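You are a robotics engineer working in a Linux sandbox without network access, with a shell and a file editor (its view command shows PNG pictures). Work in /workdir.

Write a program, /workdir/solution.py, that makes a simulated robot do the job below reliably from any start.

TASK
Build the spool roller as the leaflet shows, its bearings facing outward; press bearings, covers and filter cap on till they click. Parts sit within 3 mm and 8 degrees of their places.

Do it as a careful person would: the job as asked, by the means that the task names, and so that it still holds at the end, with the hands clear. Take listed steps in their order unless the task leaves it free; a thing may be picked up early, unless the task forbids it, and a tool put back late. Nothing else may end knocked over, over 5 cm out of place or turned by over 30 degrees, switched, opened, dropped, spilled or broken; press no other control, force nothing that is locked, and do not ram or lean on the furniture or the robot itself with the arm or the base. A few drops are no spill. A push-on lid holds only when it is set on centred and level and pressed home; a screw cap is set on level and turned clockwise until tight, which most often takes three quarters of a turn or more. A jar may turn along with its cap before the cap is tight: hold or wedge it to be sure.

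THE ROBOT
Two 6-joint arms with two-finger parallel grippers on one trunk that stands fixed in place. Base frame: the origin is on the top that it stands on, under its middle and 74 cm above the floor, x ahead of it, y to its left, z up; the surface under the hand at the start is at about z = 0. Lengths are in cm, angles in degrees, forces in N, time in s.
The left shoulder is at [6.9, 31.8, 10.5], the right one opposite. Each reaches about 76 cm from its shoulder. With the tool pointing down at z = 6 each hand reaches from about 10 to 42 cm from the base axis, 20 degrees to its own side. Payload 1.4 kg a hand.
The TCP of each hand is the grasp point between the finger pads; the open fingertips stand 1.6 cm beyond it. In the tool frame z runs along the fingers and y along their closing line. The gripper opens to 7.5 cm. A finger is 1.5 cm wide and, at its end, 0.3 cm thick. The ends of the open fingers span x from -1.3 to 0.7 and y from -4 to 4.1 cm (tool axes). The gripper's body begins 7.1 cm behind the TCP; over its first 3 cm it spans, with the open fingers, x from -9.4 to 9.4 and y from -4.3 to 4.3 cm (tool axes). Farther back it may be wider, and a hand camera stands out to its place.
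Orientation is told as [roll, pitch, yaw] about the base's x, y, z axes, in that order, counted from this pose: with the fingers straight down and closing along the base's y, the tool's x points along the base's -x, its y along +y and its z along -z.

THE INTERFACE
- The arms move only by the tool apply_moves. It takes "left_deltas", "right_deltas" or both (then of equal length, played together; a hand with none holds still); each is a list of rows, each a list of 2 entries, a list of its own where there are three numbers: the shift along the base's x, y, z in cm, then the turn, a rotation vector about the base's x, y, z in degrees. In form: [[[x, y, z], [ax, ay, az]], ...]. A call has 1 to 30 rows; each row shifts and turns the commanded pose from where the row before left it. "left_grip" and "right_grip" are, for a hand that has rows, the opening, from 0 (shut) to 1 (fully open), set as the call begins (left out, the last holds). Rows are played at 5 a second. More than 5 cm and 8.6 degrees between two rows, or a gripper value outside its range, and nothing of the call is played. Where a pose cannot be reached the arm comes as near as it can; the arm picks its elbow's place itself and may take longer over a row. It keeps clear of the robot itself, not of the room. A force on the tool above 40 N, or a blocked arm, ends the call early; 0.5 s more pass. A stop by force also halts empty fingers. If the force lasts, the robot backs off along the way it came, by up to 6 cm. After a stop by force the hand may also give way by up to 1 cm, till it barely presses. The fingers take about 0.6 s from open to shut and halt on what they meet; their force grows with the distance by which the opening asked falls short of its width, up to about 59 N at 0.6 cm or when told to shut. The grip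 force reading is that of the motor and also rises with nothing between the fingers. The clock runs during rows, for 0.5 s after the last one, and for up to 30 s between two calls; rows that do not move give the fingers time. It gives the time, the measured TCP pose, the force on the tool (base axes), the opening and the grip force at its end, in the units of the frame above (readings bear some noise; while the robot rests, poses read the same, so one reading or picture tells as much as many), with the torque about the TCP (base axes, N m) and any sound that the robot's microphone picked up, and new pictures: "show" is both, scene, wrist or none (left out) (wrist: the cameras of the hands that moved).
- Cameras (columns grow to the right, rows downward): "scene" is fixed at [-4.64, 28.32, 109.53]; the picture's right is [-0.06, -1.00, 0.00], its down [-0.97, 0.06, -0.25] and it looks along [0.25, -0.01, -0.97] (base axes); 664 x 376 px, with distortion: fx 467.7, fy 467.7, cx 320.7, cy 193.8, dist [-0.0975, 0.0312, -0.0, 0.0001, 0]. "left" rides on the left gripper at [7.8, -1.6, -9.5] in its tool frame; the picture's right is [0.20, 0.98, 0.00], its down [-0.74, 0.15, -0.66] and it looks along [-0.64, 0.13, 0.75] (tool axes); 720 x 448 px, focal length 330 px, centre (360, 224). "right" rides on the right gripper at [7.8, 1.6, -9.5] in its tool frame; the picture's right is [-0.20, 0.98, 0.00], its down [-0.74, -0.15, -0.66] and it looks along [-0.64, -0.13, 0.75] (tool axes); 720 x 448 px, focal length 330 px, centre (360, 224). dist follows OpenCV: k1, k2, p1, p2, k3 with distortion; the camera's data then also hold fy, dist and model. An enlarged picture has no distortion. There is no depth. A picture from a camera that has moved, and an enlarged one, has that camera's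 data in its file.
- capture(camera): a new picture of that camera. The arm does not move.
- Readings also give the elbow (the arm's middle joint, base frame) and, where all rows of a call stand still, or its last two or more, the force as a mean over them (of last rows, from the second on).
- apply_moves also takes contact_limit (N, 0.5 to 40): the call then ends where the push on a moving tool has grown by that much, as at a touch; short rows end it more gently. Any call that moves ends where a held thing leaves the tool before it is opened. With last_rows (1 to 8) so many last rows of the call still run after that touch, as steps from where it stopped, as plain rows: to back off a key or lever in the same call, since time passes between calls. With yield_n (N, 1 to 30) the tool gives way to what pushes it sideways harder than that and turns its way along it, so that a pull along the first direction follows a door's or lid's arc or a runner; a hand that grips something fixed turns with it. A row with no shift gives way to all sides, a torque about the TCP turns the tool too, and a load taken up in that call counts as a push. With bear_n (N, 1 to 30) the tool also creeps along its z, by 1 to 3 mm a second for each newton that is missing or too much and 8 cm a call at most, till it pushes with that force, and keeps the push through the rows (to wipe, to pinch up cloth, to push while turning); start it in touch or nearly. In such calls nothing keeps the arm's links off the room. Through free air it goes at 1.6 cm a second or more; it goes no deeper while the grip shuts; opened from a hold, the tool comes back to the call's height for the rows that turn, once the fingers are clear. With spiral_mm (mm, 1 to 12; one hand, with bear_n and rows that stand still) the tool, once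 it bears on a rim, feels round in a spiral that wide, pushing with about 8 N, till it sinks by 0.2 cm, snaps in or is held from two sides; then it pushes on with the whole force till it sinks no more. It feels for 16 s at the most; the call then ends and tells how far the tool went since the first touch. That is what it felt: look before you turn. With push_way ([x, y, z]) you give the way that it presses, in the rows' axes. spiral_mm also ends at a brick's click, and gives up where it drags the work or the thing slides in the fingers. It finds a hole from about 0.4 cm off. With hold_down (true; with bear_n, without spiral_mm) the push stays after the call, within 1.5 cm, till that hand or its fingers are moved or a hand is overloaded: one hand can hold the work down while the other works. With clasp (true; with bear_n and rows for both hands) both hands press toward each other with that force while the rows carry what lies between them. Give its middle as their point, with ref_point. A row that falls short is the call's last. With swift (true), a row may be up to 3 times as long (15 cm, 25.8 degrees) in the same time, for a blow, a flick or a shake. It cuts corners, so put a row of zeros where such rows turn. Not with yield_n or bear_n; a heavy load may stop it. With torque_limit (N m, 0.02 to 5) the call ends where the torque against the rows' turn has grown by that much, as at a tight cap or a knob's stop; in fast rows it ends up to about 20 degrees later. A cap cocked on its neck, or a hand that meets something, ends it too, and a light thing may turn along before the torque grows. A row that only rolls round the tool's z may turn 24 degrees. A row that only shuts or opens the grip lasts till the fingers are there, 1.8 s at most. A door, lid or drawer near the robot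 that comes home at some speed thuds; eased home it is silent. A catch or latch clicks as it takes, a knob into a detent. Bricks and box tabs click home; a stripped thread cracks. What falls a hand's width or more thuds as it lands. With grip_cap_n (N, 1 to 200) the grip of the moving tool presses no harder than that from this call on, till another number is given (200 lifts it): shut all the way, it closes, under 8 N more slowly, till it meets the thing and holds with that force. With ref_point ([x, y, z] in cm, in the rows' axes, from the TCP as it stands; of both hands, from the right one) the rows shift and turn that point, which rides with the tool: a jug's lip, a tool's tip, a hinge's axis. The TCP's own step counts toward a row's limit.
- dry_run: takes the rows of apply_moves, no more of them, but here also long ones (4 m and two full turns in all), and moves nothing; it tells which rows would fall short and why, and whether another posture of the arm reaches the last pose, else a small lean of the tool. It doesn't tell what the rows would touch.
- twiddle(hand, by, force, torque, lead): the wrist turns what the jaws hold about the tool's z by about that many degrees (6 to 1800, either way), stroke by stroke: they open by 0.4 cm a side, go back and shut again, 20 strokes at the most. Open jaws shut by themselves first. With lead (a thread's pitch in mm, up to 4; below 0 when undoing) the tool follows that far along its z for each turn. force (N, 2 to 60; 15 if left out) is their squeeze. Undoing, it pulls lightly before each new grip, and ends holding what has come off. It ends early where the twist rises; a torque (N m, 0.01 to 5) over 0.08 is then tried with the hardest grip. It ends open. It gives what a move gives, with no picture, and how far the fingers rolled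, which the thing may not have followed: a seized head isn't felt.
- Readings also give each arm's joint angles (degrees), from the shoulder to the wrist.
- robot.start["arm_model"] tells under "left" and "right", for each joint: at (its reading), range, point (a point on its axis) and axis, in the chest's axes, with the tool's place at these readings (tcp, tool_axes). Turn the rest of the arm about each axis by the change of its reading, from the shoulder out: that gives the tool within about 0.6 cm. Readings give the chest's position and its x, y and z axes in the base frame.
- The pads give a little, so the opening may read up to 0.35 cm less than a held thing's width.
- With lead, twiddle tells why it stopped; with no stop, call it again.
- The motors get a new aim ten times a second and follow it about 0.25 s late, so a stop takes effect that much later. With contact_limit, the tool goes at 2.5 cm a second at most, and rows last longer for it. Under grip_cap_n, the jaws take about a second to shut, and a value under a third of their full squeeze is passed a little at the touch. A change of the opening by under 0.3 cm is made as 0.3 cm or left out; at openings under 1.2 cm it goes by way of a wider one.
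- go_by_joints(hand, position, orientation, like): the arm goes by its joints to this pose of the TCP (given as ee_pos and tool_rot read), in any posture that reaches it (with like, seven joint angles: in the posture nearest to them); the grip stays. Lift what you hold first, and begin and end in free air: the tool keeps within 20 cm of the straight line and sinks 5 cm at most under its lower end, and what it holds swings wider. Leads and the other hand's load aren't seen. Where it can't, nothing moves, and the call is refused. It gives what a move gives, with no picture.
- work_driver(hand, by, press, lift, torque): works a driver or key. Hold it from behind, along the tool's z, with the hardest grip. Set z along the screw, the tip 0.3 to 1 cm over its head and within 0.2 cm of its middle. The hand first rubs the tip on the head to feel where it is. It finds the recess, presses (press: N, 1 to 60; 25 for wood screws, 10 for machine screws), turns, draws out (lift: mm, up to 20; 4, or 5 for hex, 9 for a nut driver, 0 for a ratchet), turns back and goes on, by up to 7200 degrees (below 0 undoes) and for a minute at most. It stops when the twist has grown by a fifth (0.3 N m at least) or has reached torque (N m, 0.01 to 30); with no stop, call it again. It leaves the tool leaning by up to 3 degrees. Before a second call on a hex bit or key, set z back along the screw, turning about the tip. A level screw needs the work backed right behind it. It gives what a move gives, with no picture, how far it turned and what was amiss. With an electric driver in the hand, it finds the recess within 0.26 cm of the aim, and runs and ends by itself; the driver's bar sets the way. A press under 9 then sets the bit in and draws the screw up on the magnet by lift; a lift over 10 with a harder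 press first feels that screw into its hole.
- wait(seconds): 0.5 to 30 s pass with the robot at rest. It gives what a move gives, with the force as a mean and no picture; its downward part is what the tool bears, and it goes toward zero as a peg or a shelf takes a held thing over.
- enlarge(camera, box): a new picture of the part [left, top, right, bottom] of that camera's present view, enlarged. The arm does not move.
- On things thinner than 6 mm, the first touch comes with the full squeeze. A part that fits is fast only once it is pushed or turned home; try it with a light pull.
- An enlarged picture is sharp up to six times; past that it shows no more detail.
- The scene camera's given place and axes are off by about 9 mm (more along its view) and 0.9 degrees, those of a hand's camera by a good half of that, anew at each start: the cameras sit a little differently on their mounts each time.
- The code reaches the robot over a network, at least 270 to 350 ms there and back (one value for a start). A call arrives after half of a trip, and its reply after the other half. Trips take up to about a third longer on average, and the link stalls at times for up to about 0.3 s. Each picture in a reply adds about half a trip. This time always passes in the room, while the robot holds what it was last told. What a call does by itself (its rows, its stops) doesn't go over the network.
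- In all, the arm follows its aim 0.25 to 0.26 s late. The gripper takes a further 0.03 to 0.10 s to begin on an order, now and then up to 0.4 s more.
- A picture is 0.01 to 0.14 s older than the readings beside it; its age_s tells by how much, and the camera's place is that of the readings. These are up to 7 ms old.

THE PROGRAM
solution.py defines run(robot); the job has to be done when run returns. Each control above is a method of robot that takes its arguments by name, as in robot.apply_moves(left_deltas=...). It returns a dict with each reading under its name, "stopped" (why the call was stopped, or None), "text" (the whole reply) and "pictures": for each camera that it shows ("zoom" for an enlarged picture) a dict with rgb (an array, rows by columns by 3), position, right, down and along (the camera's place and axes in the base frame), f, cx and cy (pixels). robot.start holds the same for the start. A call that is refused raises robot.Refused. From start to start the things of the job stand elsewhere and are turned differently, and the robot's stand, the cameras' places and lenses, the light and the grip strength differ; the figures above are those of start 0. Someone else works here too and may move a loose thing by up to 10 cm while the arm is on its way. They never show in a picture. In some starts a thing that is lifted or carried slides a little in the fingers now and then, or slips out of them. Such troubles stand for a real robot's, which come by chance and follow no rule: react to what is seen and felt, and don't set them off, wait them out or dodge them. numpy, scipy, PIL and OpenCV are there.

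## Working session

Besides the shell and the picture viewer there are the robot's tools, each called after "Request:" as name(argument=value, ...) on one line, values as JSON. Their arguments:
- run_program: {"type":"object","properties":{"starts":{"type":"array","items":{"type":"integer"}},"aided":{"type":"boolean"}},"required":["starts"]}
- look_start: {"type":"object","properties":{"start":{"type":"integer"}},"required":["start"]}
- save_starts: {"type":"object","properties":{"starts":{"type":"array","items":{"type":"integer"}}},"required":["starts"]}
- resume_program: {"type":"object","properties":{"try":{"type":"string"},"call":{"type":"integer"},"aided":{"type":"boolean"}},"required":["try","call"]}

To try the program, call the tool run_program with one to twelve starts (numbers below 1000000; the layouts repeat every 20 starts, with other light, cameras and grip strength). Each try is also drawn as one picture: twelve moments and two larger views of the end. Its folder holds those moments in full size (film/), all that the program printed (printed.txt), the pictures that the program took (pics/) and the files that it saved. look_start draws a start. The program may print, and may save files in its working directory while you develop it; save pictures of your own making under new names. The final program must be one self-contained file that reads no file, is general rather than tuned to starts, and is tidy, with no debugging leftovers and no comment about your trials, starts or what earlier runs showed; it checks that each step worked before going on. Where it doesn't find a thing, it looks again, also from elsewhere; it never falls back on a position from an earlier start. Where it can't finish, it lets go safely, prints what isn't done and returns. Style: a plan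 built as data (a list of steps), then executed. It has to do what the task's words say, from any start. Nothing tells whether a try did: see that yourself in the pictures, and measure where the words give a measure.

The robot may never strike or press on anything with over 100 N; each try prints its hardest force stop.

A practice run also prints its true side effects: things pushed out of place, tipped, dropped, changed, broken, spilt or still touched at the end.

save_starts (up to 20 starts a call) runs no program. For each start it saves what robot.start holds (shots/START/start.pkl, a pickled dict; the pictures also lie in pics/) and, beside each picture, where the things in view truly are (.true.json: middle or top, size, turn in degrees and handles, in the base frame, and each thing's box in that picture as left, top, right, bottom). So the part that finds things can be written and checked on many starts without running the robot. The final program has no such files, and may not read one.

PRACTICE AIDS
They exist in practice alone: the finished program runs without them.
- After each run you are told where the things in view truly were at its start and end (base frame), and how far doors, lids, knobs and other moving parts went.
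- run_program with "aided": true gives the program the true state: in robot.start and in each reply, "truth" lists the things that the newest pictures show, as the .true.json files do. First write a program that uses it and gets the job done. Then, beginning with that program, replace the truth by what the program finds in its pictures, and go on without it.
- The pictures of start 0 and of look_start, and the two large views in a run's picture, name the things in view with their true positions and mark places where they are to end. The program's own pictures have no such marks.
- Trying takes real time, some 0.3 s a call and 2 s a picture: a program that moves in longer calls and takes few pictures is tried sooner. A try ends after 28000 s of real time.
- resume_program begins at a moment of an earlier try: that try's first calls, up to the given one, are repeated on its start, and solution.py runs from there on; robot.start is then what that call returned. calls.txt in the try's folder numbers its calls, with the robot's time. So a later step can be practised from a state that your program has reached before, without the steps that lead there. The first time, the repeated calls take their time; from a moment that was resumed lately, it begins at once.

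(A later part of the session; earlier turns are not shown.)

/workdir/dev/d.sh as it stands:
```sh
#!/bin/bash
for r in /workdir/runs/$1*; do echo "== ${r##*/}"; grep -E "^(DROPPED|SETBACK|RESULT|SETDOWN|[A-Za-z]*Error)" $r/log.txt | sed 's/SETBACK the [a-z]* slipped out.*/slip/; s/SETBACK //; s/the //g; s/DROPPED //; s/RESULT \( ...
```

```bash
cd /workdir && cat src/70_fetch.py
```

```text
# ---------------------------------------------------------------- fetching a part

SPINS = [spin(yaw * Z) for yaw in range(0, 360, 2)]
FLIPS = SPINS + [turned @ spin(180 * X) for turned in SPINS]
# The turns that leave a part as it is.
ALIKE = {"cheek": SPINS[:1], "cover": SPINS[::90], "bearing": FLIPS, "plug": FLIPS, "cup": SPINS, "cap": SPINS}


def nearest_alike(kind, where, wanted):
    """Of the poses at which the part looks as it does at `where`, the one turned most like `wanted`."""
    options = where @ np.array(ALIKE[kind])
    return options[(options[:, :3, :3] * wanted[:3, :3]).sum((1, 2)).argmax()]


def sight(hand, thing, slack):
    """Finds anew where a thing is."""
    where, sure = follow(hand.look(thing.outline, 0.5 + 2 * slack[0]), thing.kind, thing.where, slack)
    if sure < SURE:
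        raise Setback(f"the {thing.kind} is not where it was")
    thing.where = nearest_alike(thing.kind, where, thing.where)


def held_form(hand):
    """The name and the pose, in tool axes, of the shape that the load has. Felt is squashed between the pads."""
    if hand.load.kind == "plug":
        return f"plug {np.clip(10 * hand.width + 1.3, 16, 20):.0f} wide", frame(hand.held[:3, 3], Y, hand.held[:3, 2])
    return hand.load.kind, hand.held


def sight_held(hand):
    """Finds how the load sits in the fingers. It can only slide and swing between the pads."""
    thing, (form, at) = hand.load, held_form(hand)
    thing.where = hand.tool @ hand.held
    picture = hand.look(thing.outline, 0.8)
    pads = hand.tool @ frame(Z, Y, (Z - hand.lens.eye[:3, 3]) * [1, 0, 1])     # its z is the way of the view
    where, sure = locate(picture, form, hand.tool @ at, (0.15, 0.04, 0, 1, 0, 1), pads)
    for swing in (0, 0, -15, 15, -35, 35):
        if sure < 0.55:
            guess = pads @ spin(swing * Y) @ inv(pads) @ hand.tool @ at
            slid, surer = locate(picture, form, guess, (0.4, 0.04, 0.3, 1, 8, 1), pads)
            if surer > sure + 0.08:
                where, sure = slid, surer
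    if sure < 0.13:
        raise Setback(f"the {thing.kind} does not show in the {hand.side} hand")
    thing.where = nearest_alike(thing.kind, where, thing.where)
    hand.held = inv(hand.tool) @ thing.where


def sight_offered(hand, thing, slack):
    """Finds anew where the thing is that the other hand holds out. Each camera shows the other's fingers."""
    giver = hand.other
    anchor, middle = giver.tool @ giver.held, apply(thing.where @ inv(giver.held), TIP)
    picture = hand.look(np.r_[thing.outline, [middle]], 2.5 + 2 * slack[0])
    tips = apply(anchor @ inv(thing.where), [middle, apply(hand.tool, TIP), apply(hand.tool, -2 * Z)])
    back = LookBack(giver.look(tips, 2 + 2 * slack[0]).behind([(SHAPES[thing.kind], anchor)]), anchor,
                    fingers_shape(hand.width), hand.tool)
    form, at = held_form(giver)
    both = [(SHAPES[form], inv(giver.held) @ at), (fingers_shape(giver.width), inv(giver.held))]
    results = []
    for guess in [thing.where] + other_guesses(picture, both, thing.where, 4 * slack[0], 8):
        if len(results) < 3 or max(result.match for result in results) < 0.78:
            results.append(fit(picture, both, guess, slack, back=back))
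    where, match, _ = max(results, key=lambda one: one.match - 0.03 * size(one.where[:3, 3] - thing.place) / slack[0])
    if match < 0.6:
        raise Setback(f"the {hand.side} camera does not show the {thing.kind} in the other hand")
    thing.where = where


def take(hand, thing, number, sighting):
    """Brings the open fingers round the thing, steering by the camera, and shuts them."""
    grasp = GRASPS[thing.kind][number]
    hand.bench.failed[thing.kind, hand.side, number] += 1
    hand.travel(backed(thing.where @ grasp.tool, BACK_OFF), grasp.gap)
    sighting(hand, thing, (1.2, 5))
    for distance, tolerance in ((2.2, np.full(3, 0.4)), (0, np.array([0.2, 0.25, 0.12]))):
        hand.way_back = [backed(thing.where @ grasp.tool, BACK_OFF)]
        for _ in range(3):
            hand.settle(backed(thing.where @ grasp.tool, distance), 0.7 * tolerance)
            sighting(hand, thing, (tolerance[0], 3))
            miss = step_between(pose(), inv(hand.tool) @ backed(thing.where @ grasp.tool, distance))
            if size(miss[:3] / tolerance) < 1 and size(miss[3:]) < 5:
                break
        if size(miss[:3] / tolerance) > 2.5:
            raise Setback(f"the {hand.side} hand does not get to the {thing.kind}")
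    hand.grip(0, FITS[thing.kind].squeeze)
    if not max(0.15, grasp.width - 0.5) < hand.width < grasp.width + 0.25:
        hand.grip(grasp.gap)
        raise Setback(f"the fingers did not close on the {thing.kind} as they should")
    if hand.other.load:
        with suppress(Setback):
            sighting(hand, thing, (0.2, 2))
    slip = step_between(inv(grasp.tool), inv(hand.tool) @ thing.where) * [1, 0, 1, 0, 1, 0]
    hand.load, hand.held, hand.grasp = thing, nudged(inv(grasp.tool), slip), number
    hand.way_back, hand.trusts_hold = [], True
    hand.bench.failed[thing.kind, hand.side, number] -= 1


def let_go(hand, opening):
    hand.load, hand.way_back = None, [backed(hand.aim, BACK_OFF)]
    hand.grip(opening)
    hand.back_out()


def pick_up(hand, thing, number):
    hand.other.park()
    take(hand, thing, number, sight)
    hand.bench.loose.remove(thing)
    hand.glide(pose(BACK_OFF * Z) @ hand.aim, 1)
    sight_held(hand)


def hand_over(giver, number):
    taker, thing = giver.other, giver.load
    giving, taking = GRASPS[thing.kind][giver.grasp], GRASPS[thing.kind][number]
    grasps = {giver.side: giving._replace(tool=inv(giver.held)), taker.side: taking}
    meeting, cost = find_meeting(thing.kind, grasps, giver.bench.boxes())
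    if cost == np.inf:
        raise Setback("there is no room to change hands")
    taker.park()
    giver.travel(meeting @ inv(giver.held))
    sight_held(giver)
    take(taker, thing, number, sight_offered)
    let_go(giver, giving.gap)
    giver.park()
    sight_held(taker)


def set_down(hand):
    """Lays the load on a free patch of the bench."""
    thing, bench = hand.load, hand.bench
    hand.other.park()
    spots = np.array([(x, y, 1, 0) for x in (13, 15, 17) for y in range(-6, 15, 2)], float)
    spot = spots[np.minimum(gap_to_boxes(spots, bench.boxes()[1:]), 9).argmax(), :2]
    tool = pointing_down((*spot, 0), -80 * SIDE[hand.side])
    tool[2, 3] = 3 - carried(tool, hand.balls())[:, 2].min()
    hand.travel(tool)
    hand.glide(pose(-5 * Z) @ hand.aim, 0.2, contact_limit=5)
    thing.where = hand.tool @ hand.held
    bench.loose.append(thing)
    let_go(hand, hand.width + 1.2)


def check_hold(hand):
    """A load that cannot be made out in the fingers is laid down, to be picked up afresh."""
    try:
        sight_held(hand)
    except Setback:
        set_down(hand)
        raise


def leaning(side, place, lean, roll):
    """A pose of the tool at this place, with the fingers leant away from the shoulder."""
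    outward = turn(heading(place - shoulder(side)) * Z)
    return pose(place, outward @ turn(-lean * Y)) @ pointing_down((0, 0, 0), roll)


def vantage(hand, place):
    """The cost and the pose of the hand's best view of this place, just ahead of its fingers."""
    room, options = hand.room(hand.bench.boxes(), alone=True), [(np.inf, None)]
    for lean in (0, 12, 25, 40, -15, -30):
        for roll in (0, -45, 45, -90, 90):
            tool = backed(leaning(hand.side, place, lean, roll), 9)
            joints = joints_for(hand.side, tool)
            if joint_room(joints).min() > 3 and room(joints) > 1:
                options.append((abs(lean) / 5 + abs(roll) / 45 + 3 * max(0, 3.5 - room(joints))
                                + 1.5 * RANDOM.random() + 2 * (hand.side == "left"), tool))
    return min(options, key=lambda option: option[0])


def examine(bench, thing):
    """Has a close look where the thing is believed to be. Gives what it finds of that kind, with its exact pose."""
    def nearby(things):
        return [new for new in things if new.kind == thing.kind and size(new.place - place) < 5]

    place, seen = thing.place * [1, 1, 0] + 2 * Z, []
    _, tool, hand = min(((*vantage(hand, place), hand) for hand in bench.hands.values()), key=lambda view: view[0])
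    if tool is not None:
        hand.other.park()
        hand.travel(tool, 1.5)
    bench.loose.remove(thing)
    if tool is not None:
        seen = nearby(bench.scan(hand)) or nearby(bench.peer(hand) if thing.kind == "bearing" else [])
    for new in sorted(seen, key=lambda new: size(new.place - place)):
        picture = hand.look(new.outline, 1.2)
        results = [identify(picture, new.kind, patch, at, 2) for patch, at in patches(picture, new.kind)
                   if size(at - new.place) < 3.5] + [locate_loose(picture, new.kind, new.where, (0.4, 8))]
        new.where, new.sure = max(results, key=lambda result: result[1])
        if new.sure > 0.4:
            return new
        bench.loose.remove(new)
    bench.vain_looks.append(thing)
    return None


def find(bench, kind):
    """A loose thing of this kind, first of all one that lies where the hands meet.
    If none is where it was seen, the hands look round for it."""
    def promise(thing):
        return thing.sure - 0.15 * sum(old.kind == kind and size(old.place - thing.place) < 3
                                       for old in bench.vain_looks)

    def rank(thing):
        return min(promise(thing), 0.6) - 0.001 * size(thing.place[:2] - MEETING_SPOT)

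    def known():
        return [thing for thing in bench.loose if thing.kind == kind and promise(thing) > SURE]

    for hand in bench.look_round():
        if hand and kind == "bearing" and not known():
            bench.peer(hand)
        for _ in range(6):
            thing = known() and examine(bench, max(known(), key=rank))
            if thing:
                return thing
    raise DeadEnd(f"no {kind} is to be seen")


def reach_cost(side, tool):
    """What it costs to come down to this pose of the tool and to leave it again."""
    lean = angle(tool[:3, 2], -Z)
    tools = np.array([tool, backed(tool, BACK_OFF), pose(BACK_OFF * Z) @ tool])
    room = (joint_room(joints_for(side, tools)).min(1) + (0, 2, 4)).min()
    return lean / 3 + max(0, 15 - room) if lean < 52 and room > 3 else np.inf


def picks_for(bench, thing):
    """The holds with which the thing can be picked up, each with its cost."""
    picks, boxes = [], bench.boxes(thing)[1:]
    for side in SIDE:
        for number, grasp in enumerate(GRASPS[thing.kind]):
            tool = thing.where @ grasp.tool
            if reach_cost(side, tool) < np.inf:
                balls = arm_balls(side, joints_for(side, tool), hand_balls(grasp.gap))
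                gap, to_firm = (gap_to_boxes(balls, boxes[first:]).min() for first in (0, len(bench.clothes)))
                to_bench = (balls[:, 2] - balls[:, 3]).min() - thing.outline[:, 2].min()
                if to_firm > -0.2 and to_bench > -0.3 and own_gap(balls) > -1:
                    tight = 3 * max(0, 3 - gap) + 40 * max(0, 0.5 - gap) + 8 * max(0, 3 - own_gap(balls))
                    picks.append((grasp.cost + reach_cost(side, tool) + tight, (side, number)))
    return picks


def shove(bench, thing):
    """Pushes a thing that cannot be gripped toward free room. A long one is pushed by an end, which turns it."""
    options, others, own = [], bench.boxes(thing)[1:], boxes_of(thing.kind, thing.where)
    for hand in 400 * list(bench.hands.values()):
        way = turn(RANDOM.uniform(0, 360) * Z) @ X
        spot = apply(thing.where, RANDOM.choice((-4, 4)) * X * (thing.kind in ("cheek", "cover")))
        spot[2] = thing.outline[:, 2].min() + 0.4
        tool = leaning(hand.side, spot, RANDOM.choice((0, 0, 15, 30)), RANDOM.uniform(-110, 110)) @ pose(-TIP)
        tools = np.array([pose(far * way) @ tool for far in (-3.5, -1, 1.2)])
        cost = max(reach_cost(hand.side, tool) for tool in tools)
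        if cost < np.inf:
            gap = min(gap_to_boxes(carried(tools, hand_balls(0.3)), others).min(),
                      gap_to_boxes(carried(tools[0], hand_balls(0.3)), own).min(),
                      *(own_gap(arm_balls(hand.side, at, hand_balls(0.3))) for at in joints_for(hand.side, tools)))
            after = pose(3 * way) @ thing.where
            room = gap_to_boxes(carried(after, balls_of(thing.kind)), others).min()
            gain = min(room, 6) - 2 * max(0, abs(after[0, 3] - 24) - 8) + size(np.cross(way, spot - thing.place))
            options += [(5 * min(gap, 0.8) + gain - cost / 4 + RANDOM.random(), hand, tools)] * int(gap > 0.1)
    if not options or thing.sure < 0.5:
        bench.vain_looks.append(thing)
        return
    (_, hand, tools), before = max(options, key=lambda option: option[0]), thing.place
    hand.other.park()
    hand.travel(backed(tools[0], BACK_OFF), 0.3)
    sight(hand, thing, (1.2, 5))
    first, _, last = pose(thing.place - before) @ tools
    hand.way_back = [backed(first, BACK_OFF)]
    hand.settle(first, 0.15)
    hand.glide(pose((last - first)[:3, 3]) @ hand.aim, 0.4, contact_limit=8)
    hand.way_back = [backed(hand.aim, BACK_OFF)]
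    hand.back_out()


def mounting(bench, step, grasp):
    """The cost and the pose of the left hand's best way to hold a part at its seat with this grasp.
    A cover hides the pins from a camera on its outer side."""
    blind = step.kind == "cover" and (grasp.tool @ bench.hands["left"].lens.eye)[2, 3] > 0
    turns = ALIKE[step.kind][::len(ALIKE[step.kind]) // 90 and 15 or 1]
    tools = [bench.base @ step.seat @ turned @ grasp.tool for turned in turns]
    options = [(reach_cost("left", tool) + abs(joints_for("left", tool)[5]) / 20 + 20 * blind, tool) for tool in tools
               if angle(tool[:3, 2], -bench.base[:3, 2]) < 5 and grasp.name != "wing"]
    return min(options, key=lambda option: np.nan_to_num(option[0], nan=np.inf), default=(np.inf, None))


def sits_well(hand):
    """Whether the load is still held as its grasp has it, so that the fingers won't be in the way."""
    slip = step_between(inv(GRASPS[hand.load.kind][hand.grasp].tool), hand.held)
    deeper = {"bearing": 0.19, "cup": 0.4, "plug": 0.6}.get(hand.load.kind, 0.9)
    return hand.trusts_hold and slip[2] > -deeper and abs(slip[0]) < 1.5 and size(slip[3:]) < 25


def fetch(bench, step):
    """Gets a part into the left hand, held so that it can be put in."""
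    grasps, route = GRASPS[step.kind], []

    @lru_cache(None)
    def mounting_cost(side, number):
        return mounting(bench, step, grasps[number])[0] if side == "left" else np.inf

    def toll(hold):
        return sum(count * (8 + 4 * (number == hold[1])) for (kind, side, number), count in bench.failed.items()
                   if kind == step.kind and side == hold[0] and grasps[number].name == grasps[hold[1]].name)

    def ready(holds):
        return mounting_cost(*holds[-1]) if len(holds) > bool(holder) else np.inf

    def upright(holds):
        return 0 if len(holds) > 1 and angle(grasps[holds[-1][1]].tool[:3, 2], -Z) < 5 else np.inf

    for _ in range(4):
        holder = next((hand for hand in bench.hands.values() if hand.load), None)
        if holder:
            if not route:
                check_hold(holder)
            if mounting_cost(holder.side, holder.grasp) < np.inf and sits_well(holder):
                return
            thing, starts = holder.load, [(0, (holder.side, holder.grasp))]
        else:
            thing = find(bench, step.kind)
            starts = [(cost, hold) for cost, hold in picks_for(bench, thing) if bench.failed[(step.kind, *hold)] < 2]
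        if not starts:
            bench.failed.clear()
            shove(bench, thing)
            raise Setback(f"the {step.kind} could not be gripped as it lay")
        boxes = bench.boxes(thing)
        route = (plan_route(step.kind, starts, toll, ready, boxes)
                 or plan_route(step.kind, starts, toll, upright, boxes) or [min(starts)[1]])
        if not holder:
            pick_up(bench.hands[route[0][0]], thing, route[0][1])
        for side, number in route[1:]:
            hand_over(bench.hands[OTHER[side]], number)
        if ready(route) == np.inf:
            set_down(bench.hands[route[-1][0]])
    raise Setback(f"the {step.kind} does not come to sit well in the fingers")
```

```bash
cd /workdir && cat src/80_mount.py src/90_run.py src/28_plan.py
```

```text
# ---------------------------------------------------------------- putting a part in its place

STIFFNESS = 7.5     # N for each cm that the command lies beyond what the hand presses on


class Fitter:
    """Does one step of the plan, with the left hand."""

    def __init__(self, bench, step):
        self.bench, self.step, self.hand, self.fit = bench, step, bench.hands["left"], FITS[step.kind]
        self.upright = None            # the hand's pose at the seat
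        self.clicks = bench.clicks     # how many were heard before the part went in

    @property
    def seat(self):
        """The part's place, upright even if its cheek leans."""
        home = self.bench.home_of(self.step)
        return self.bench.base @ frame(home[:3, 3], home[:3, 1], self.step.seat[:3, 2])

    @property
    def outward(self):
        return self.seat[:3, 1 if self.step.kind == "cheek" else 2]

    def tool_for(self, distance):
        """The pose of the hand that has the load this far out from its seat."""
        seat = nearest_alike(self.step.kind, self.seat, self.upright @ self.hand.held)
        return pose(distance * self.outward) @ seat @ inv(self.hand.held)

    def distance(self):
        return ((self.hand.tool @ self.hand.held)[:3, 3] - self.seat[:3, 3]) @ self.outward

    def sight(self, slack=(0.3, 2)):
        """Finds anew where the base is, and all that is on it."""
        bench, before = self.bench, self.seat
        if not bench.find_base(self.hand.look_past_load(), slack):
            bench.base_lost = slack[0] > 1
            raise Setback("the base is not where it was")
        if size((self.seat - before)[:3, 3]) > 5 * slack[0]:
            raise Setback("the base has moved")

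    def come_near(self):
        hand, distance = self.hand, self.fit.touch + 1.1
        hand.other.park()
        for _ in range(3):
            cost, self.upright = mounting(self.bench, self.step, GRASPS[self.step.kind][hand.grasp])
            if cost == np.inf:
                raise Setback(f"the {self.step.name}'s place is out of reach with this hold")
            hand.travel(pose(3.5 * Z) @ self.tool_for(distance))
            self.sight((1.2, 4))
            if size((hand.tool - self.tool_for(distance))[:2, 3]) < 3:
                break
        sight_held(hand)
        if not sits_well(hand):
            raise Setback(f"the {self.step.kind} has slid in the fingers")
        hand.way_back = [pose(3.5 * Z) @ self.tool_for(distance), self.tool_for(distance)]
        hand.glide(pose(2 * Z) @ self.tool_for(distance))
        hand.glide(self.tool_for(distance), 0.7)
        self.sight()

    def line_up(self, offset):
        """Brings the load to just short of where it first touches."""
        hand, distance = self.hand, self.fit.touch + 0.35
        for _ in range(4):
            hand.settle(pose(offset) @ self.tool_for(distance), 0.08)
            self.sight()
            if size(np.cross((hand.tool - self.tool_for(distance))[:3, 3] - offset, self.outward)) < 0.12:
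                break

    def is_in(self):
        if self.distance() > self.fit.near + 0.25:
            return False
        self.sight()
        aside = np.cross((self.hand.tool - self.tool_for(0))[:3, 3], self.outward)
        return self.distance() < self.fit.near and size(aside) < 0.8

    def feel_in(self):
        """Pushes the load lightly toward its seat and circles a little. What the camera tells least well is how far
        away things are, so further tries are spread along its view."""
        hand, outward = self.hand, self.outward
        view = self.seat[:3, 3] - (hand.tool @ hand.lens.eye)[:3, 3]
        across = unit(view - (view @ outward) * outward)
        for offset in (0, 0.25, -0.25, 0.5, -0.5):
            self.line_up(offset * across)
            start = hand.aim
            centre = pose((self.fit.aim - self.distance()) * outward) @ start
            hand.glide(centre, 0.2)
            for radius in (0, 0.25, 0.4):
                if radius:
                    hand.play([nudged(centre, np.r_[radius * turn(a * outward) @ across,
                                                    5 * radius * np.sin(np.radians(2 * a)) * outward])
                               for a in range(0, 390, 30)] + [centre] * 2)
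                if self.is_in():
                    return
            hand.glide(start, 0.4)
            self.sight()
        hand.trusts_hold = False
        raise Setback(f"the {self.step.name} does not go in")

    def release(self):
        hand, step = self.hand, self.step
        where = pose(max(self.distance(), 0) * self.outward) @ self.seat if step.cheek else self.seat
        hand.glide(pose(((hand.tool - hand.aim)[:3, 3] @ self.outward) * self.outward) @ hand.aim)
        self.bench.fitted[step.name] = Thing(step.kind, inv(self.bench.base) @ where)
        let_go(hand, hand.width + (0.5 if step.cheek else 1.2))

    def over(self, height, outward=0.0):
        """The pose of the hand with its finger ends this far over the part's seat and this far outward of it."""
        up = self.bench.base[:3, 2]
        return frame(self.seat[:3, 3] + height * up + outward * self.outward, self.upright[:3, 1], -up) @ pose(-TIP)

    def hover(self, height, outward, yaws, opening):
        """Goes to over the part, in the handiest of these yaws, and looks."""
        hand = self.hand
        hand.other.park()
        for slack in ((1.2, 4), (0.3, 2)):
            tools = [self.bench.base @ pointing_down(self.step.seat[:3, 3] + height * Z, yaw) for yaw in yaws]
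            self.upright = min(tools, key=lambda tool: reach_cost("left", tool) - tool[:3, 0] @ self.outward)
            hand.travel(self.over(height + slack[1], outward), opening)
            self.sight(slack)
        hand.way_back = [self.over(height + 4, outward)]

    def pinch(self, attempt):
        """Squeezes part and cheek together: a cover by its rib, a bearing with a finger's end resting on the pin.
        Tells whether the part was between the fingers."""
        hand, is_bearing = self.hand, self.step.kind == "bearing"
        height, outward, width = ((0.55, 0.35, 0.75, 0.5)[attempt], -0.05, 1.33) if is_bearing else (-0.3, -0.15, 2.6)
        self.hover(0.7, outward, (-90, 90), width + 2.1)
        hand.settle(self.over(height, outward), 0.12)
        if is_bearing:
            hand.glide(pose(-0.2 * self.outward) @ hand.aim, opening=width + 0.32)
            hand.glide(backed(hand.aim, -0.6 - 0.2 * (attempt % 3)), 0.2)
        hand.grip(0)
        squeezed = hand.width
        hand.grip(width + 1.5)
        hand.back_out()
        return squeezed > width - 0.4

    def push_down(self, force):
        """Presses with the shut fingers on the part's top."""
        hand, height = self.hand, (SHAPES[self.step.kind].corners @ self.step.seat[2, :3]).max()
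        self.hover(height, 0, (0,), 0.3)
        hand.settle(self.over(height + 0.9), 0.1)
        self.sight()
        hand.settle(self.over(height + 0.6), 0.1)
        hand.play([hand.aim] * 20, bear_n=force)
        hand.aim = backed(hand.tool, -force / STIFFNESS)
        hand.back_out()
        hand.aim = hand.tool

    def lose(self):
        thing = self.bench.fitted.pop(self.step.name)
        self.bench.loose.append(Thing(thing.kind, pose(self.seat[:3, 3] * [1, 1, 0] + Z)))
        raise Setback(f"the {self.step.name} has fallen off")

    def press_home(self):
        """Presses till the click is heard."""
        misses = 0
        for attempt in range(4):
            if self.bench.clicks > self.clicks:
                break
            if self.step.cheek:
                misses += not self.pinch(attempt)
            else:
                self.push_down(30)
            if misses == 2:
                self.lose()
        if self.bench.clicks == self.clicks:
            raise Setback(f"the {self.step.name} does not click")
        self.bench.fitted[self.step.name].where = self.bench.home_of(self.step)

    def confirm(self):
        """Looks whether the part stands in its place."""
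        bench, thing = self.bench, self.bench.fitted[self.step.name]
        self.sight()
        others = [(shape, bench.base @ at) for shape, at in bench.assembly() if at is not thing.where]
        picture = self.hand.look(apply(self.seat, SHAPES[thing.kind].corners)).behind(others)
        if fit(picture, [(SHAPES[thing.kind], pose())], bench.base @ thing.where, (0.1, 2)).match < 0.4:
            self.lose()

    def carry_out(self):
        self.bench.seek_base()
        if self.step.name not in self.bench.fitted:
            fetch(self.bench, self.step)
            self.come_near()
            self.clicks = self.bench.clicks
            self.feel_in()
            self.release()
        if self.fit.clicks:
            self.press_home()
        else:
            self.confirm()
        if self.step.kind == "cover":
            Fitter(self.bench, self.step.cheek).push_down(4)


# ---------------------------------------------------------------- the job

TRIES = 14


def recover(bench):
    """Gets both hands into free air."""
    for hand in bench.hands.values():
        with suppress(Setback, bench.robot.Refused):
            hand.back_out()


def persist(bench, action):
    """Does the action, over again after each setback. Tells whether it worked."""
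    bench.failed.clear()
    for _ in range(TRIES):
        try:
            action()
            return True
        except (Setback, bench.robot.Refused) as setback:
            print(f"Setback: {setback}")
            recover(bench)
        except DeadEnd as reason:
            print(f"Giving up: {reason}")
            break
    return False


def stand_clear(bench):
    for hand in bench.hands.values():
        if hand.load:
            set_down(hand)
        hand.park()


def run(robot):
    bench, to_do = Bench(robot), list(PLAN)
    if persist(bench, bench.survey):
        while to_do and persist(bench, Fitter(bench, to_do[0]).carry_out):
            print(f"Done: {to_do.pop(0).name}")
    persist(bench, lambda: stand_clear(bench))
    print("Not done: " + ", ".join(step.name for step in to_do) if to_do else "The spool roller is built.")
# ---------------------------------------------------------------- the plan

# `seat` is the part's place in the base's frame; `cheek` is the step of the cheek whose pins take it, if any.
Step = namedtuple("Step", "name kind seat cheek", defaults=[None])

NEAR = Step("near cheek", "cheek", frame((-SLOT_X, SLOT_Y, 4.28), Z, -X))
FAR = Step("far cheek", "cheek", frame((SLOT_X, SLOT_Y, 4.28), Z, X))
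PLAN = [
    NEAR,
    FAR,
    Step("first near bearing", "bearing", NEAR.seat @ pose((PIN_X, 0, 0.7)), NEAR),
    Step("second near bearing", "bearing", NEAR.seat @ pose((-PIN_X, 0, 0.7)), NEAR),
    Step("near cover", "cover", NEAR.seat @ pose((0, 0, 1.32)), NEAR),
    Step("first far bearing", "bearing", FAR.seat @ pose((-PIN_X, 0, 0.7)), FAR),
    Step("second far bearing", "bearing", FAR.seat @ pose((PIN_X, 0, 0.7)), FAR),
    Step("far cover", "cover", FAR.seat @ pose((0, 0, 1.32)), FAR),
    Step("filter cup", "cup", pose((0, RING_Y, 4.94))),
    Step("felt plug", "plug", pose((0, RING_Y, 6.19))),
    Step("filter cap", "cap", pose((0, RING_Y, 6.86))),
]
STEP_NAMED = {step.name: step for step in PLAN}

# How a part goes in, by its distance from the seat: where it first touches, how far the hand aims,
# and how near it has to be before it is let go. `squeeze` is the grip in N.
Fit = namedtuple("Fit", "touch aim near squeeze clicks")
FITS = {
    "cheek": Fit(1.4, -0.5, 0.6, 40, clicks=False),
    "bearing": Fit(1.35, 0.15, 0.73, 30, clicks=True),
    "cover": Fit(0.6, -0.4, 0.27, 40, clicks=True),
    "cup": Fit(1.0, -0.4, 0.3, 15, clicks=False),
    "plug": Fit(1.35, 0.0, 0.6, 4, clicks=False),
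    "cap": Fit(1.6, -0.1, 0.5, 20, clicks=True),
}
```

```bash
cd /workdir && dev/d.sh 029; cat dev/seen.py dev/mshow.py dev/f.sh dev/tl.sh
```

```text
== 029_start40
12.4 47.5 1.0 0 -19.0|OK near cheek
22.5 14.7 1.8 137 -93.0|2x left hand fell short|cheek could not be gripped as it lay|2x right hand does not get to cheek|left hand does not get to cheek|OK far cheek
OK first near bearing
OK second near bearing
30.0 2.2 2.0 28 119.0|OK near cover
17.7 4.2 0.4 180 19.0|OK first far bearing
bearing could not be gripped as it lay|37.0 29.9 0.4 0 175.0|OK second far bearing
OK far cover
OK filter cup
OK felt plug
38.4 29.8 1.2 180 -150.0|RESULT filter cap False|
== 029_start42
16.9 -5.8 1.0 0 115.0|OK near cheek
25.6 23.8 3.4 93 -90.0|OK far cheek
20.3 2.6 0.8 151 -166.0|right hand does not get to bearing|OK first near bearing
18.0 4.5 0.4 180 -46.0|OK second near bearing
right hand fell short|29.2 -2.1 2.0 6 -58.0|OK near cover
20.2 -7.1 0.8 30 -139.0|2x first far bearing has fallen off|OK first far bearing
right hand does not get to bearing|left hand does not get to bearing|right hand does not get to bearing|left hand does not get to bearing|2x right hand does not get to bearing|left hand does not get to bearing|right hand does not get to bearing|2x left hand does not get to bearing|18.8 -0.8 0.4 0 152.0|OK second far bearing
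25.2 0.0 1.5 0 -36.0|base is not where it was|OK far cover
OK filter cup
26.2 -0.8 1.8 90 87.0|OK felt plug
34.8 36.0 2.0 0 113.0|OK filter cap

== 029_start43
20.2 -0.8 2.4 13 -42.0|OK near cheek
18.3 0.8 1.8 14 -48.0|OK far cheek
2x right hand does not get to bearing|left hand does not get to bearing|right hand does not get to bearing|15.6 -3.2 1.1 90 -45.0|OK first near bearing
OK second near bearing|      2 |OK near cover
27.8 14.5 0.4 0 2.0|OK first far bearing
25.5 24.3 4.2 87 -90.0|left hand finds no way|RESULT second far bearing False|
== 029_start44
16.2 2.1 1.5 5 -40.0|OK near cheek
18.1 -4.3 1.5 11 101.0|OK far cheek
21.3 1.2 1.2 0 93.0|OK first near bearing
24.5 10.0 1.4 180 -91.0|OK second near bearing
slip|OK near cover
17.2 5.1 0.4 180 -94.0|OK first far bearing|      2 |OK second far bearing
26.9 -2.7 1.9 5 -133.0|OK far cover
SETDOWN left|OK filter cup
OK felt plug
40.7 16.8 1.2 180 27.0|SETDOWN right|OK filter cap

== 029_start45
29.8 4.7 2.5 10 -131.0|left hand does not get to cheek|OK near cheek
13.9 1.6 1.0 0 55.0|OK far cheek
24.1 0.2 1.2 0 -114.0|OK first near bearing
23.4 21.4 1.1 131 -145.0|OK second near bearing
slip|25.5 5.3 6.5 110 -163.0|4x near cover does not click|near cover has fallen off|2x near cover does not go in|4x near cover does not go in|RESULT near cover False|SETDOWN left|
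== 029_start46
OK near cheek
22.1 3.8 1.7 14 -3.0|right hand does not get to cheek|OK far cheek
22.5 12.9 0.4 180 -66.0|OK first near bearing
bearing is not where it was|23.6 2.3 1.2 0 13.0|OK second near bearing
OK near cover
23.6 -11.7 1.8 40 -107.0|OK first far bearing
OK second far bearing
26.8 -13.8 1.8 17 33.0|OK far cover
44.8 16.9 1.4 0 -82.0|RESULT filter cup False|
# seen.py RUN x y z FROMPIC : pictures that show that true place
exec(open('/workdir/dev/lib.py').read())
P=load(sys.argv[1].replace('s','_start'));at=np.array(sys.argv[2:5],float)
for n in range(int(sys.argv[5]),len(P)):
    e=P.L[n];a=apply(inv(e['eye']),at);px=a[:2]/a[2]*e['f']+[e['cx'],e['cy']]
    if a[2]>0 and (px>10).all() and (px<[710,438]).all(): print(n,e['side'][0],'f%.0f'%e['f'],px.round(),'d%.0f'%size(a),end=' | ')
print()
# mshow.py cols scale RUN:n,n ...
exec(open('/workdir/dev/lib.py').read())
ims=[]
for a in sys.argv[3:]:
  run,ns=a.split(':');P=load(run.replace('s','_start'))
  for n in map(int,ns.split(',')):
    p=P[n];best={}
    for k,w in p.e.get('final',[]):
        best={key:v for key,v in best.items() if v[0]!=k or size(v[1][:3,3]-w[:3,3])>1.5};best[len(best),id(w)]=(k,w)
    its=list(best.values())
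    ims.append(overlay(p,[(k,w,[(SHAPES[k2],inv(w)@w2) for k2,w2 in its if w2 is not w]) for k,w in its],'%s %d %s'%(run,n%len(P),p.e['side'][0])))
sheet(ims,cols=int(sys.argv[1]),scale=float(sys.argv[2]))
#!/bin/bash
# f.sh RUN [from] [extra pattern]
/workdir/dev/tl.sh $1 "${2:-.}" ${W:-170} | grep -E "^(=====|ROUTE|SETB|SETD|OFF|FEEL|TRUE|[A-Za-z]*Error${3:+|$3})|heard" | sed 's/^ #\([0-9]*\) .* w /#\1 w /'
#!/bin/bash
# tl.sh RUN [from-pattern]
f=$(ls -d /workdir/runs/$1*/ | tail -1)log.txt
sed -n "/${2:-.}/,\$p" $f | sed "s/  */ /g; s/ () {}//; s/{'grip_cap_n': \([0-9]*\)}/cap\1/; s/\[ /[/g; s/ \]/]/g; s/\b0\././g" | cut -c1-${3:-200}
```

```bash
cd /workdir && dev/f.sh 029_start45 "===== near cover" "DROPPED" | head -70
```

```text
(no output)
```

```bash
cd /workdir && cat dev/x_log.py dev/x_full.py | head -150; cat dev/lib.py
```

```text
# ======== DEV LOGGING
import pickle,time,traceback
np.set_printoptions(precision=2,suppress=True,linewidth=200)
CAP=[1600];LOG=[];OUT=open('log.txt','w')
def say(*a): print(*a,file=OUT);OUT.flush()
_look=Hand.look
def look(self,*a,**k):
    p=_look(self,*a,**k);p.n=len(LOG)
    LOG.append(dict(png=cv2.imencode('.png',p.rgb.astype(np.uint8))[1],f=p.focal,cx=p.centre[0]+.5,cy=p.centre[1]+.5,eye=p.eye,tint=p.tint,side=self.side,tool=self.tool,width=self.width,other=self.other.tool,owidth=self.other.width,fits=[],truth=[t for t in self.robot.last.get('truth',[]) if 'corners' not in t],held=self.load and (self.load.kind,self.held,self.grasp)))
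    say('  pic',p.n,self.side,'f %.0f'%p.focal);return p
Hand.look=look
_fit=fit
NAME={id(v):k for k,v in SHAPES.items()}
def fit(p,parts,guess,slack,plays=(),back=None):
    r=_fit(p,parts,guess,slack,plays,back);parts=r.parts;names=[NAME.get(id(s),'hand') for s,_ in parts]
    if hasattr(p,'n') and not QUIET:
        LOG[p.n]['fits'].append(([(n,at) for n,(_,at) in zip(names,parts)],guess,r[0],r[1],slack))
        LOG[p.n].setdefault('final',[]).extend((n,r[0]@at) for n,(_,at) in zip(names,parts) if n!='hand')
        say('   fit','+'.join(n[:3] for n in names),'match %.2f'%r[1],'at',r[0][:3,3],'moved',step_between(guess,r[0]))
    return r
_play=Hand.play
def play(self,aims,*a,**k):
    try:
        _play(self,aims,*a,**k);r=self.robot.last
    except Setback as e:
        say('  SETBACK in play',e,EXTRA(self.robot.last));raise
    say(' #%d t%.0f'%(self.robot.n,r['clock']),self.side[0],len(aims),a,k,self.tool[:3,3],'err',step_between(self.aim,self.tool)[:3],'F',np.array(r[self.side+'_contact_force']),'w',self.width,r[self.side+'_grasp_force'],EXTRA(r));return r
Hand.play=play
def EXTRA(r): return ' | '.join(x for x in r['text'].split('\n') if not x.startswith(('left_','right_','chest','clock','truth','left joints allow','right joints allow')))[:500]
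class Spy:
    def __init__(s,r): s.r=r;s.n=0;s.start=r.start;s.Refused=r.Refused;s.last=r.start
    def __getattr__(s,k):
        f=getattr(s.r,k)
        def g(**a):
            s.n+=1;assert s.n<CAP[0],'too long';s.last=f(**a);return s.last
        return g
def logged(f):
    def run(robot):
        try: f(Spy(robot))
        except Exception: traceback.print_exc(file=OUT)
        finally: pickle.dump(LOG,open('log.pkl','wb'));pickle.dump(CHECK,open('check.pkl','wb'));OUT.flush()
    return run
def _final(name):
    f=globals()[name]
    def g(picture,kind,*a,**k):
        QUIET.append(1)
        try: r=f(picture,kind,*a,**k)
        finally: QUIET.pop()
        if not QUIET:
            if r[1]>.15 or name!='identify': LOG[picture.n].setdefault('final',[]).append((kind,r[0]))
            if r[1]>.15 or name!='identify': say('   '+name,kind,'sure %.2f'%r[1],'at',r[0][:3,3],'tilt %.0f'%angle(r[0][:3,2],Z),*(['moved',step_between(a[0],r[0])] if name!='identify' else []))
        return r
    globals()[name]=g
QUIET=[]
for _n in ('identify','follow','locate'): _final(_n)
import io,base64,zlib
CHECK={}
class _P(pickle.Pickler):
    def persistent_id(s,o):
        if isinstance(o,Spy): return 'robot'
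        if isinstance(o,type) and globals().get(o.__name__) is o and o.__name__ in('Bench','Hand','Thing','Picture','Grasp','Step','Box'): return o.__name__
        if isinstance(o,np.ndarray) and o.size>100000: return 'none'
def checkpoint(bench,tag=''):
    f=io.BytesIO();_P(f).dump(bench);CHECK[bench.robot.n]=base64.b64encode(zlib.compress(f.getvalue())).decode();say('===== CHECKPOINT',bench.robot.n,tag)
def restore(robot,n,text):
    class U(pickle.Unpickler):
        def persistent_load(s,k): return robot if k=='robot' else None if k=='none' else globals()[k]
    robot.n=n;return U(io.BytesIO(zlib.decompress(base64.b64decode(text)))).load()
RESUME=None
def true(robot,*names,near=None):
    r=robot.capture(camera='left');say('TRUE',[(t['name'][-5:],t['centre'],t.get('tilt'),t.get('yaw')) for t in r['truth'] if any(t['name'].endswith(n) for n in names) and (near is None or size(np.array(t['centre'])-near)<9)])
def _wrap(owner,name,before=None,after=None):
    f=owner[name] if isinstance(owner,dict) else getattr(owner,name)
    def g(*a,**k):
        if before: before(*a)
        r=f(*a,**k)
        if after: after(r,*a)
        return r
    owner.__setitem__(name,g) if isinstance(owner,dict) else setattr(owner,name,g)
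TB=[None]
def terr(b,kind,rel):
    T=b.robot.last.get('truth',[])
    for t in T:
        if t['name']=='roller base': TB[0]=pose(np.array(t['centre'])*[1,1,0],turn((t['yaw']+90)*Z))
    c=apply(rel,{'cheek':(0,-.85,.7),'cover':(0,0,.44)}.get(kind,(0,0,0)))
    return TB[0] is not None and min([apply(inv(TB[0]),t['centre'])-c for t in T if t['name'].endswith(kind)],key=size,default=None)
def attempt(b,f,n=3):
    for k in range(n):
        try: return f()
        except (Setback,b.robot.Refused) as e:
            say('RETRY',e)
            for h in b.hands.values(): h.back_out()
    raise Setback('gave up')
G=globals()
_wrap(G,'plan_route',lambda *a:CPU.append(time.process_time()),lambda r,kind,*a:say('ROUTE',kind,r and [(s[0],n,GRASPS[kind][n].name) for s,n in r],'cpu %.0f'%(time.process_time()-CPU.pop())))
CPU=[]
_wrap(G,'take',lambda h,t,n,s:say('TAKE',h.side,t.kind,GRASPS[t.kind][n].name,t.place))
_wrap(G,'sight_held',None,lambda r,h:say('HELD',h.side,'slip',step_between(inv(GRASPS[h.load.kind][h.grasp].tool),h.held)))
_wrap(G,'set_down',lambda h:say('SETDOWN',h.side))
_wrap(Fitter,'sight',None,lambda r,f,*a:f.hand.load and say('OFF',(inv(f.seat)@f.hand.tool@f.hand.held)[:3,3],step_between(f.tool_for(0),f.hand.tool)[3:],'true-est',terr(f.bench,f.step.kind,inv(f.bench.base)@f.hand.tool@f.hand.held)))
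_wrap(Fitter,'come_near',lambda f:checkpoint(f.bench,'in hand '+f.step.name))
_wrap(Fitter,'feel_in',lambda f:say('FEEL'),lambda r,f:checkpoint(f.bench,'is in '+f.step.name))
_init=Setback.__init__
def _si(s,*a): _init(s,*a);say('SETBACK',*a)
Setback.__init__=_si

_wrap(Fitter,'carry_out',lambda f:checkpoint(f.bench,'begin '+f.step.name),lambda r,f:true(f.bench.robot,'base','cheek','cover','bearing','cup','plug','cap',near=f.seat[:3,3]))
_wrap(Fitter,'confirm',lambda f:say('CONFIRM'))
_wrap(Fitter,'press_home',lambda f:checkpoint(f.bench,'press '+f.step.name))
_run=run
@logged
def run(robot):
    if not RESUME: return _run(robot)
    b=restore(robot,*RESUME[:2]);todo=PLAN[RESUME[2]:]
    while todo and persist(b,Fitter(b,todo[0]).carry_out): print('Done',todo.pop(0).name)
    persist(b,lambda:stand_clear(b))
import glob,pickle,json,time,sys
for _f in sorted(glob.glob('/workdir/src/[1-9]*.py')): exec(compile(open(_f).read(),_f,'exec'))
from PIL import Image
np.set_printoptions(precision=2,suppress=True,linewidth=170)
MNT={'left':pose((7.8,-1.61,-9.49),turn((-34.31,-27.95,74.71))),'right':pose((7.79,1.61,-9.5),turn((-29.46,-36.23,96.83)))}
def rd(r,h): return pose(r[h+'_ee_pos'],Rotation.from_euler('xyz',r[h+'_tool_rot'],degrees=True).as_matrix()@np.diag([-1.,1,-1]))
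def shot(path):
    j=json.load(open(path+'.json'));j['rgb']=np.array(Image.open(path+'.png').convert('RGB'));return j
def eye_of(j): return pose(j['position'],Rotation.from_matrix(np.column_stack([j['right'],j['down'],j['along']])).as_matrix())
def overlay(pic,items,text='',gamma=.8):
    im=(255*(pic.rgb/255)**gamma).astype(np.uint8)
    for it in items:
        sh=SHAPES[it[0]] if isinstance(it[0],str) else it[0]
        _,px,_,o=pic.marks(sh,it[1],it[2] if len(it)>2 else ())
        for p,k in zip(px,o): cv2.circle(im,tuple((p*16).round().astype(int)),8,(0,0,255) if k else (255,0,255),-1,cv2.LINE_AA,4)
    im=np.ascontiguousarray(im[::-1,::-1]);cv2.putText(im,text,(4,22),0,.7,(0,0,0),4);cv2.putText(im,text,(4,22),0,.7,(255,255,0),2);return im
def sheet(ims,out='/tmp/a.png',cols=2,scale=1):
    ims=[cv2.resize(i,(int(720*scale),int(448*scale)),interpolation=cv2.INTER_AREA) for i in ims]
    while len(ims)%cols: ims.append(ims[0]*0)
    Image.fromarray(np.vstack([np.hstack(ims[i:i+cols]) for i in range(0,len(ims),cols)])).save(out)
class load:
    def __init__(s,run): s.L=pickle.load(open(glob.glob(f'/workdir/runs/{run}*/log.pkl')[0] if '_' not in run else f'/workdir/runs/{run}/log.pkl','rb'))
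    def __len__(s): return len(s.L)
    def __getitem__(s,n):
        e=dict(s.L[n]);e['rgb']=cv2.imdecode(e['png'],1)
        p=Picture(e,e['eye'],e['tint'],[(hand_shape(round(e['width'],1)),e['tool'])]);p.e=e;return p
def truth(s):
    T={}
    for f in glob.glob(f'/workdir/shots/{s%20}/pics/*.true.json'):
        for t in json.load(open(f))['things']: T[(t['name'],tuple(np.round(t['centre'])))]=t
    return list(T.values())
import io,base64,zlib
def bench_at(run,n):
    class U(pickle.Unpickler):
        def persistent_load(s,k): return None if k in('robot','none') else globals()[k]
    return U(io.BytesIO(zlib.decompress(base64.b64decode(pickle.load(open(f'/workdir/runs/{run}/check.pkl','rb'))[n])))).load()
```

```bash
cd /workdir && dev/f.sh 029_start45 "begin near cover" "DROPPED" | head -60
```

```text
===== CHECKPOINT 455 begin near cover
ROUTE cover [('r', 4, 'rib'), ('l', 0, 'mount')] cpu 4
===== CHECKPOINT 488 in hand near cover
SETBACK the cover slipped out of the left hand
===== CHECKPOINT 490 begin near cover
ROUTE cover [('r', 41, 'wing'), ('l', 2, 'mount')] cpu 3
DROPPED [([25.5, 5.3, 6.5], 110, -163.0)]
SETBACK the cover slipped out of the right hand
===== CHECKPOINT 511 begin near cover
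ROUTE cover [('l', 7, 'rib'), ('r', 32, 'end'), ('l', 2, 'mount')] cpu 4
===== CHECKPOINT 571 in hand near cover
OFF [-.11 4.14 3.] [1.78 -.41 .86] true-est [.06 -.22 .19]
OFF [-.04 -. 1.77] [-.74 .42 .32] true-est [.01 .01 .08]
FEEL
OFF [-.05 .08 .86] [.67 .14 .03] true-est [-.01 -.14 .21]
OFF [-.03 -.21 .43] [.08 -.02 -.37] true-est [.04 -.1 .11]
OFF [-.05 -.05 .18] [.44 -.16 -.] true-est [.07 -.03 .11]
===== CHECKPOINT 586 is in near cover
===== CHECKPOINT 589 press near cover
SETBACK the near cover does not click
===== CHECKPOINT 625 begin near cover
===== CHECKPOINT 625 press near cover
SETBACK the near cover does not click
===== CHECKPOINT 662 begin near cover
===== CHECKPOINT 662 press near cover
SETBACK the near cover does not click
===== CHECKPOINT 695 begin near cover
===== CHECKPOINT 695 press near cover
SETBACK the near cover does not click
===== CHECKPOINT 728 begin near cover
===== CHECKPOINT 728 press near cover
SETBACK the near cover has fallen off
===== CHECKPOINT 756 begin near cover
ROUTE cover [('r', 4, 'rib'), ('l', 0, 'mount')] cpu 3
===== CHECKPOINT 797 in hand near cover
OFF [.4 3.26 2.26] [.01 -.19 -.8] true-est [.02 -.21 .33]
OFF [.03 .17 1.63] [-.21 .18 .37] true-est [-.02 -.1 .19]
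FEEL
OFF [.17 -.06 1.34] [.07 .87 -.01] true-est [.03 -.09 .23]
OFF [-.01 -.03 1.34] [-2.12 .38 -.37] true-est [.02 -.07 .15]
OFF [-.05 -.06 1.38] [-.48 .8 .12] true-est [.1 -. .14]
OFF [-.24 -.15 1.34] [-2.31 .68 -.33] true-est [.12 -.09 .27]
OFF [-.26 -.11 1.33] [.99 1.15 -.55] true-est [.03 -.29 .26]
OFF [-.25 -.12 1.34] [.54 .91 -.43] true-est [.05 -.28 .2]
OFF [-.24 -.15 1.34] [-.2 .87 -.35] true-est [.05 -.24 .22]
OFF [-.24 -.19 1.35] [-1.94 .82 .22] true-est [.04 -.33 .24]
OFF [.19 .07 1.35] [2.41 .98 .2] true-est [.07 -.12 .2]
OFF [.25 .04 1.37] [-1.17 .41 -.04] true-est [.12 -.02 .22]
OFF [-.01 .06 1.4] [-.63 .79 .01] true-est [.15 -.05 .24]
OFF [-.04 .28 1.43] [.03 1.23 -.01] true-est [.13 -.05 .19]
OFF [-.1 .38 1.43] [.98 .94 1.03] true-est [.06 -.17 .21]
OFF [-.07 -.04 1.32] [.06 1.64 -.65] true-est [.05 -.19 .24]
OFF [-.1 -.09 1.33] [-1.3 .39 -.54] true-est [-. -.23 .24]
OFF [.17 -.11 1.36] [1.27 .82 -.25] true-est [.05 -.03 .15]
OFF [.14 -.15 1.36] [-1.05 .77 -.37] true-est [.04 -.05 .18]
OFF [.04 -.26 1.37] [-2.92 .89 -.32] true-est [.07 -.11 .17]
OFF [-.07 .25 1.34] [-.49 .8 .] true-est [-. -.05 .18]
OFF [.06 .15 1.35] [-1.48 .02 .01] true-est [.09 -.15 .26]
OFF [.23 .35 1.4] [.86 1.27 -.09] true-est [.1 -.21 .16]
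OFF [.45 .66 1.39] [2.82 .87 .75] true-est [.13 -.1 .18]
```

```bash
cd /workdir && dev/tl.sh 029_start45 "CHECKPOINT 586" 190 | head -48
```

```text
===== CHECKPOINT 586 is in near cover
 #587 t1028 l 2 [24.57 23.66 5.66] err [-.18 -.06 -.19] F [1. .1 .1] w 1.22 31.8 
 #588 t1029 l 2 (1.72,) cap200 [24.64 23.68 5.68] err [-.11 -.04 -.17] F [2.1 -1.3 1.3] w 1.73 .1 
 #589 t1032 l 7 [24.51 23.71 10.] err [-.2 -.01 -.35] F [-.4 -.2 -.1] w 1.73 .2 
===== CHECKPOINT 589 press near cover
 #590 t1033 l 2 (4.7,) {} [25.32 23.96 10.57] err [-.16 .1 -.17] F [-1.1 -.4 -.9] w 4.72 .1 
 pic 233 left f 330
 fit bas+che+che+bea+bea+cov match .75 at [29.14 20.98 .17] moved [.06 -.05 -. .34 -.3 .36]
 #592 t1035 l 2 (4.7,) {} [25.27 23.83 8.64] err [-.04 .08 .05] F [2.4 1. 1.2] w 4.72 .0 
 pic 234 left f 330
 fit bas+che+che+bea+bea+cov match .75 at [29.19 20.98 .19] moved [.06 -. .02 -.24 -.24 -.37]
 #594 t1038 l 5 [25.35 23.79 5.66] err [-.02 .05 .08] F [-.4 1.1 .3] w 4.72 .0 
 #595 t1044 l 2 (0,) cap200 [25.53 23.8 5.63] err [.16 .06 .05] F [1.6 -.9 .9] w 2.19 55.9 
 #596 t1045 l 2 (4.1,) cap200 [25.54 23.79 5.65] err [.17 .05 .07] F [-.6 .3 .9] w 4.1 .0 
 #597 t1047 l 8 [25.25 23.82 10.27] err [-.08 .03 -.31] F [-.3 .6 -.3] w 4.1 .0 
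 #598 t1048 l 2 (4.7,) {} [25.31 23.77 10.42] err [-.02 -.02 -.16] F [.3 .6 -.4] w 4.7 .0 
 pic 235 left f 330
 fit bas+che+che+bea+bea+cov match .73 at [29.1 20.95 .14] moved [-.1 -.03 -.05 .07 .12 .1]
 fit bas+che+che+bea+bea+cov match .74 at [29.1 20.96 .11] moved [.04 .09 -.01 .14 -. .12]
 fit bas+che+che+bea+bea+cov match .65 at [29.13 20.36 .11] moved [-.01 2.35 -.3 .25 -.12 .15]
 fit bas+che+che+bea+bea+cov match .73 at [29.1 20.96 .12] moved [.03 .26 .12 -.49 -.45 -.46]
 fit bas+che+che+bea+bea+cov match .47 at [29.07 21.25 .12] moved [-. .55 .12 -1.78 -4.41 -.72]
 fit bas+che+che+bea+bea+cov match .27 at [5.29 27.72 .27] moved [-.55 .33 .27 -1.05 -.53 -2.31]
 fit bas+che+che+bea+bea+cov match .28 at [5.9 27.27 .86] moved [.06 -.12 .86 -2.68 -1.67 -.85]
 #600 t1053 l 2 (4.7,) {} [25.26 23.69 8.66] err [-.01 -.03 .11] F [.6 .6 .6] w 4.7 .0 
 pic 236 left f 330
 fit bas+che+che+bea+bea+cov match .72 at [29.11 20.95 .14] moved [.01 .01 -. -.07 .01 -.02]
 fit bas+che+che+bea+bea+cov match .72 at [29.1 20.96 .14] moved [.01 .01 . -.1 .01 -.02]
 fit bas+che+che+bea+bea+cov match .71 at [29.1 20.95 .15] moved [-.09 3.08 -.12 -.04 .07 -.04]
 fit bas+che+che+bea+bea+cov match .72 at [29.11 20.95 .15] moved [.02 .32 .15 -.61 -.34 -.52]
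 fit bas+che+che+bea+bea+cov match .52 at [28.9 21.69 .37] moved [-.18 1.06 .37 .99 -.56 -.34]
 #602 t1057 l 5 [25.33 23.67 5.69] err [.04 -.04 .17] F [-.1 .2 1.4] w 4.7 .1 
 #603 t1058 l 2 [25.25 23.71 5.5] err [-.01 -.04 .14] F [.1 -.2 .5] w 4.7 .1 
 #604 t1064 l 2 (0,) cap200 [25.29 23.73 5.48] err [.03 -.02 .12] F [-.7 -1.2 1.2] w 2.97 56.0 
 #605 t1065 l 2 (4.1,) cap200 [25.27 23.74 5.45] err [.01 -.01 .09] F [1. -.4 .5] w 4.05 .0 
 #606 t1068 l 8 [25.17 23.7 10.24] err [-.09 -.06 -.28] F [.2 .2 -1.2] w 4.05 .2 
 #607 t1069 l 2 (4.7,) {} [25.21 23.75 10.38] err [-.05 -.01 -.14] F [-1.5 .6 -.1] w 4.67 .1 
 pic 237 left f 330
 fit bas+che+che+bea+bea+cov match .78 at [29.09 21.03 .09] moved [-.01 .07 -.05 .15 -.12 .16]
 #609 t1071 l 2 (4.7,) {} [25.29 23.7 8.62] err [.04 -.08 .15] F [1.2 .7 1.1] w 4.67 .1 
 pic 238 left f 330
 fit bas+che+che+bea+bea+cov match .74 at [29.13 21.02 .03] moved [.03 -.01 -.06 .08 -.11 -.16]
 #611 t1074 l 5 [25.38 23.8 5.55] err [.09 .04 .14] F [.1 -1. .8] w 4.67 .0 
 #612 t1075 l 2 [25.31 23.79 5.25] err [.1 .06 -.03] F [.1 1.6 .4] w 4.67 .0 
 #613 t1076 l 2 [25.32 23.75 5.3] err [.13 .05 -.14] F [-.2 -.6 -.6] w 4.67 .0 
 #614 t1082 l 2 (0,) cap200 [25.28 23.77 5.3] err [.09 .07 -.14] F [.5 .4 .7] w 2.97 56.2 
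 #615 t1084 l 2 (4.1,) cap200 [25.24 23.77 5.32] err [.05 .07 -.12] F [. .2 -.4] w 4.05 .1 
 #616 t1086 l 8 [25.27 23.77 10.18] err [.03 -.03 -.23] F [-.5 -.5 -.8] w 4.05 .0 
```

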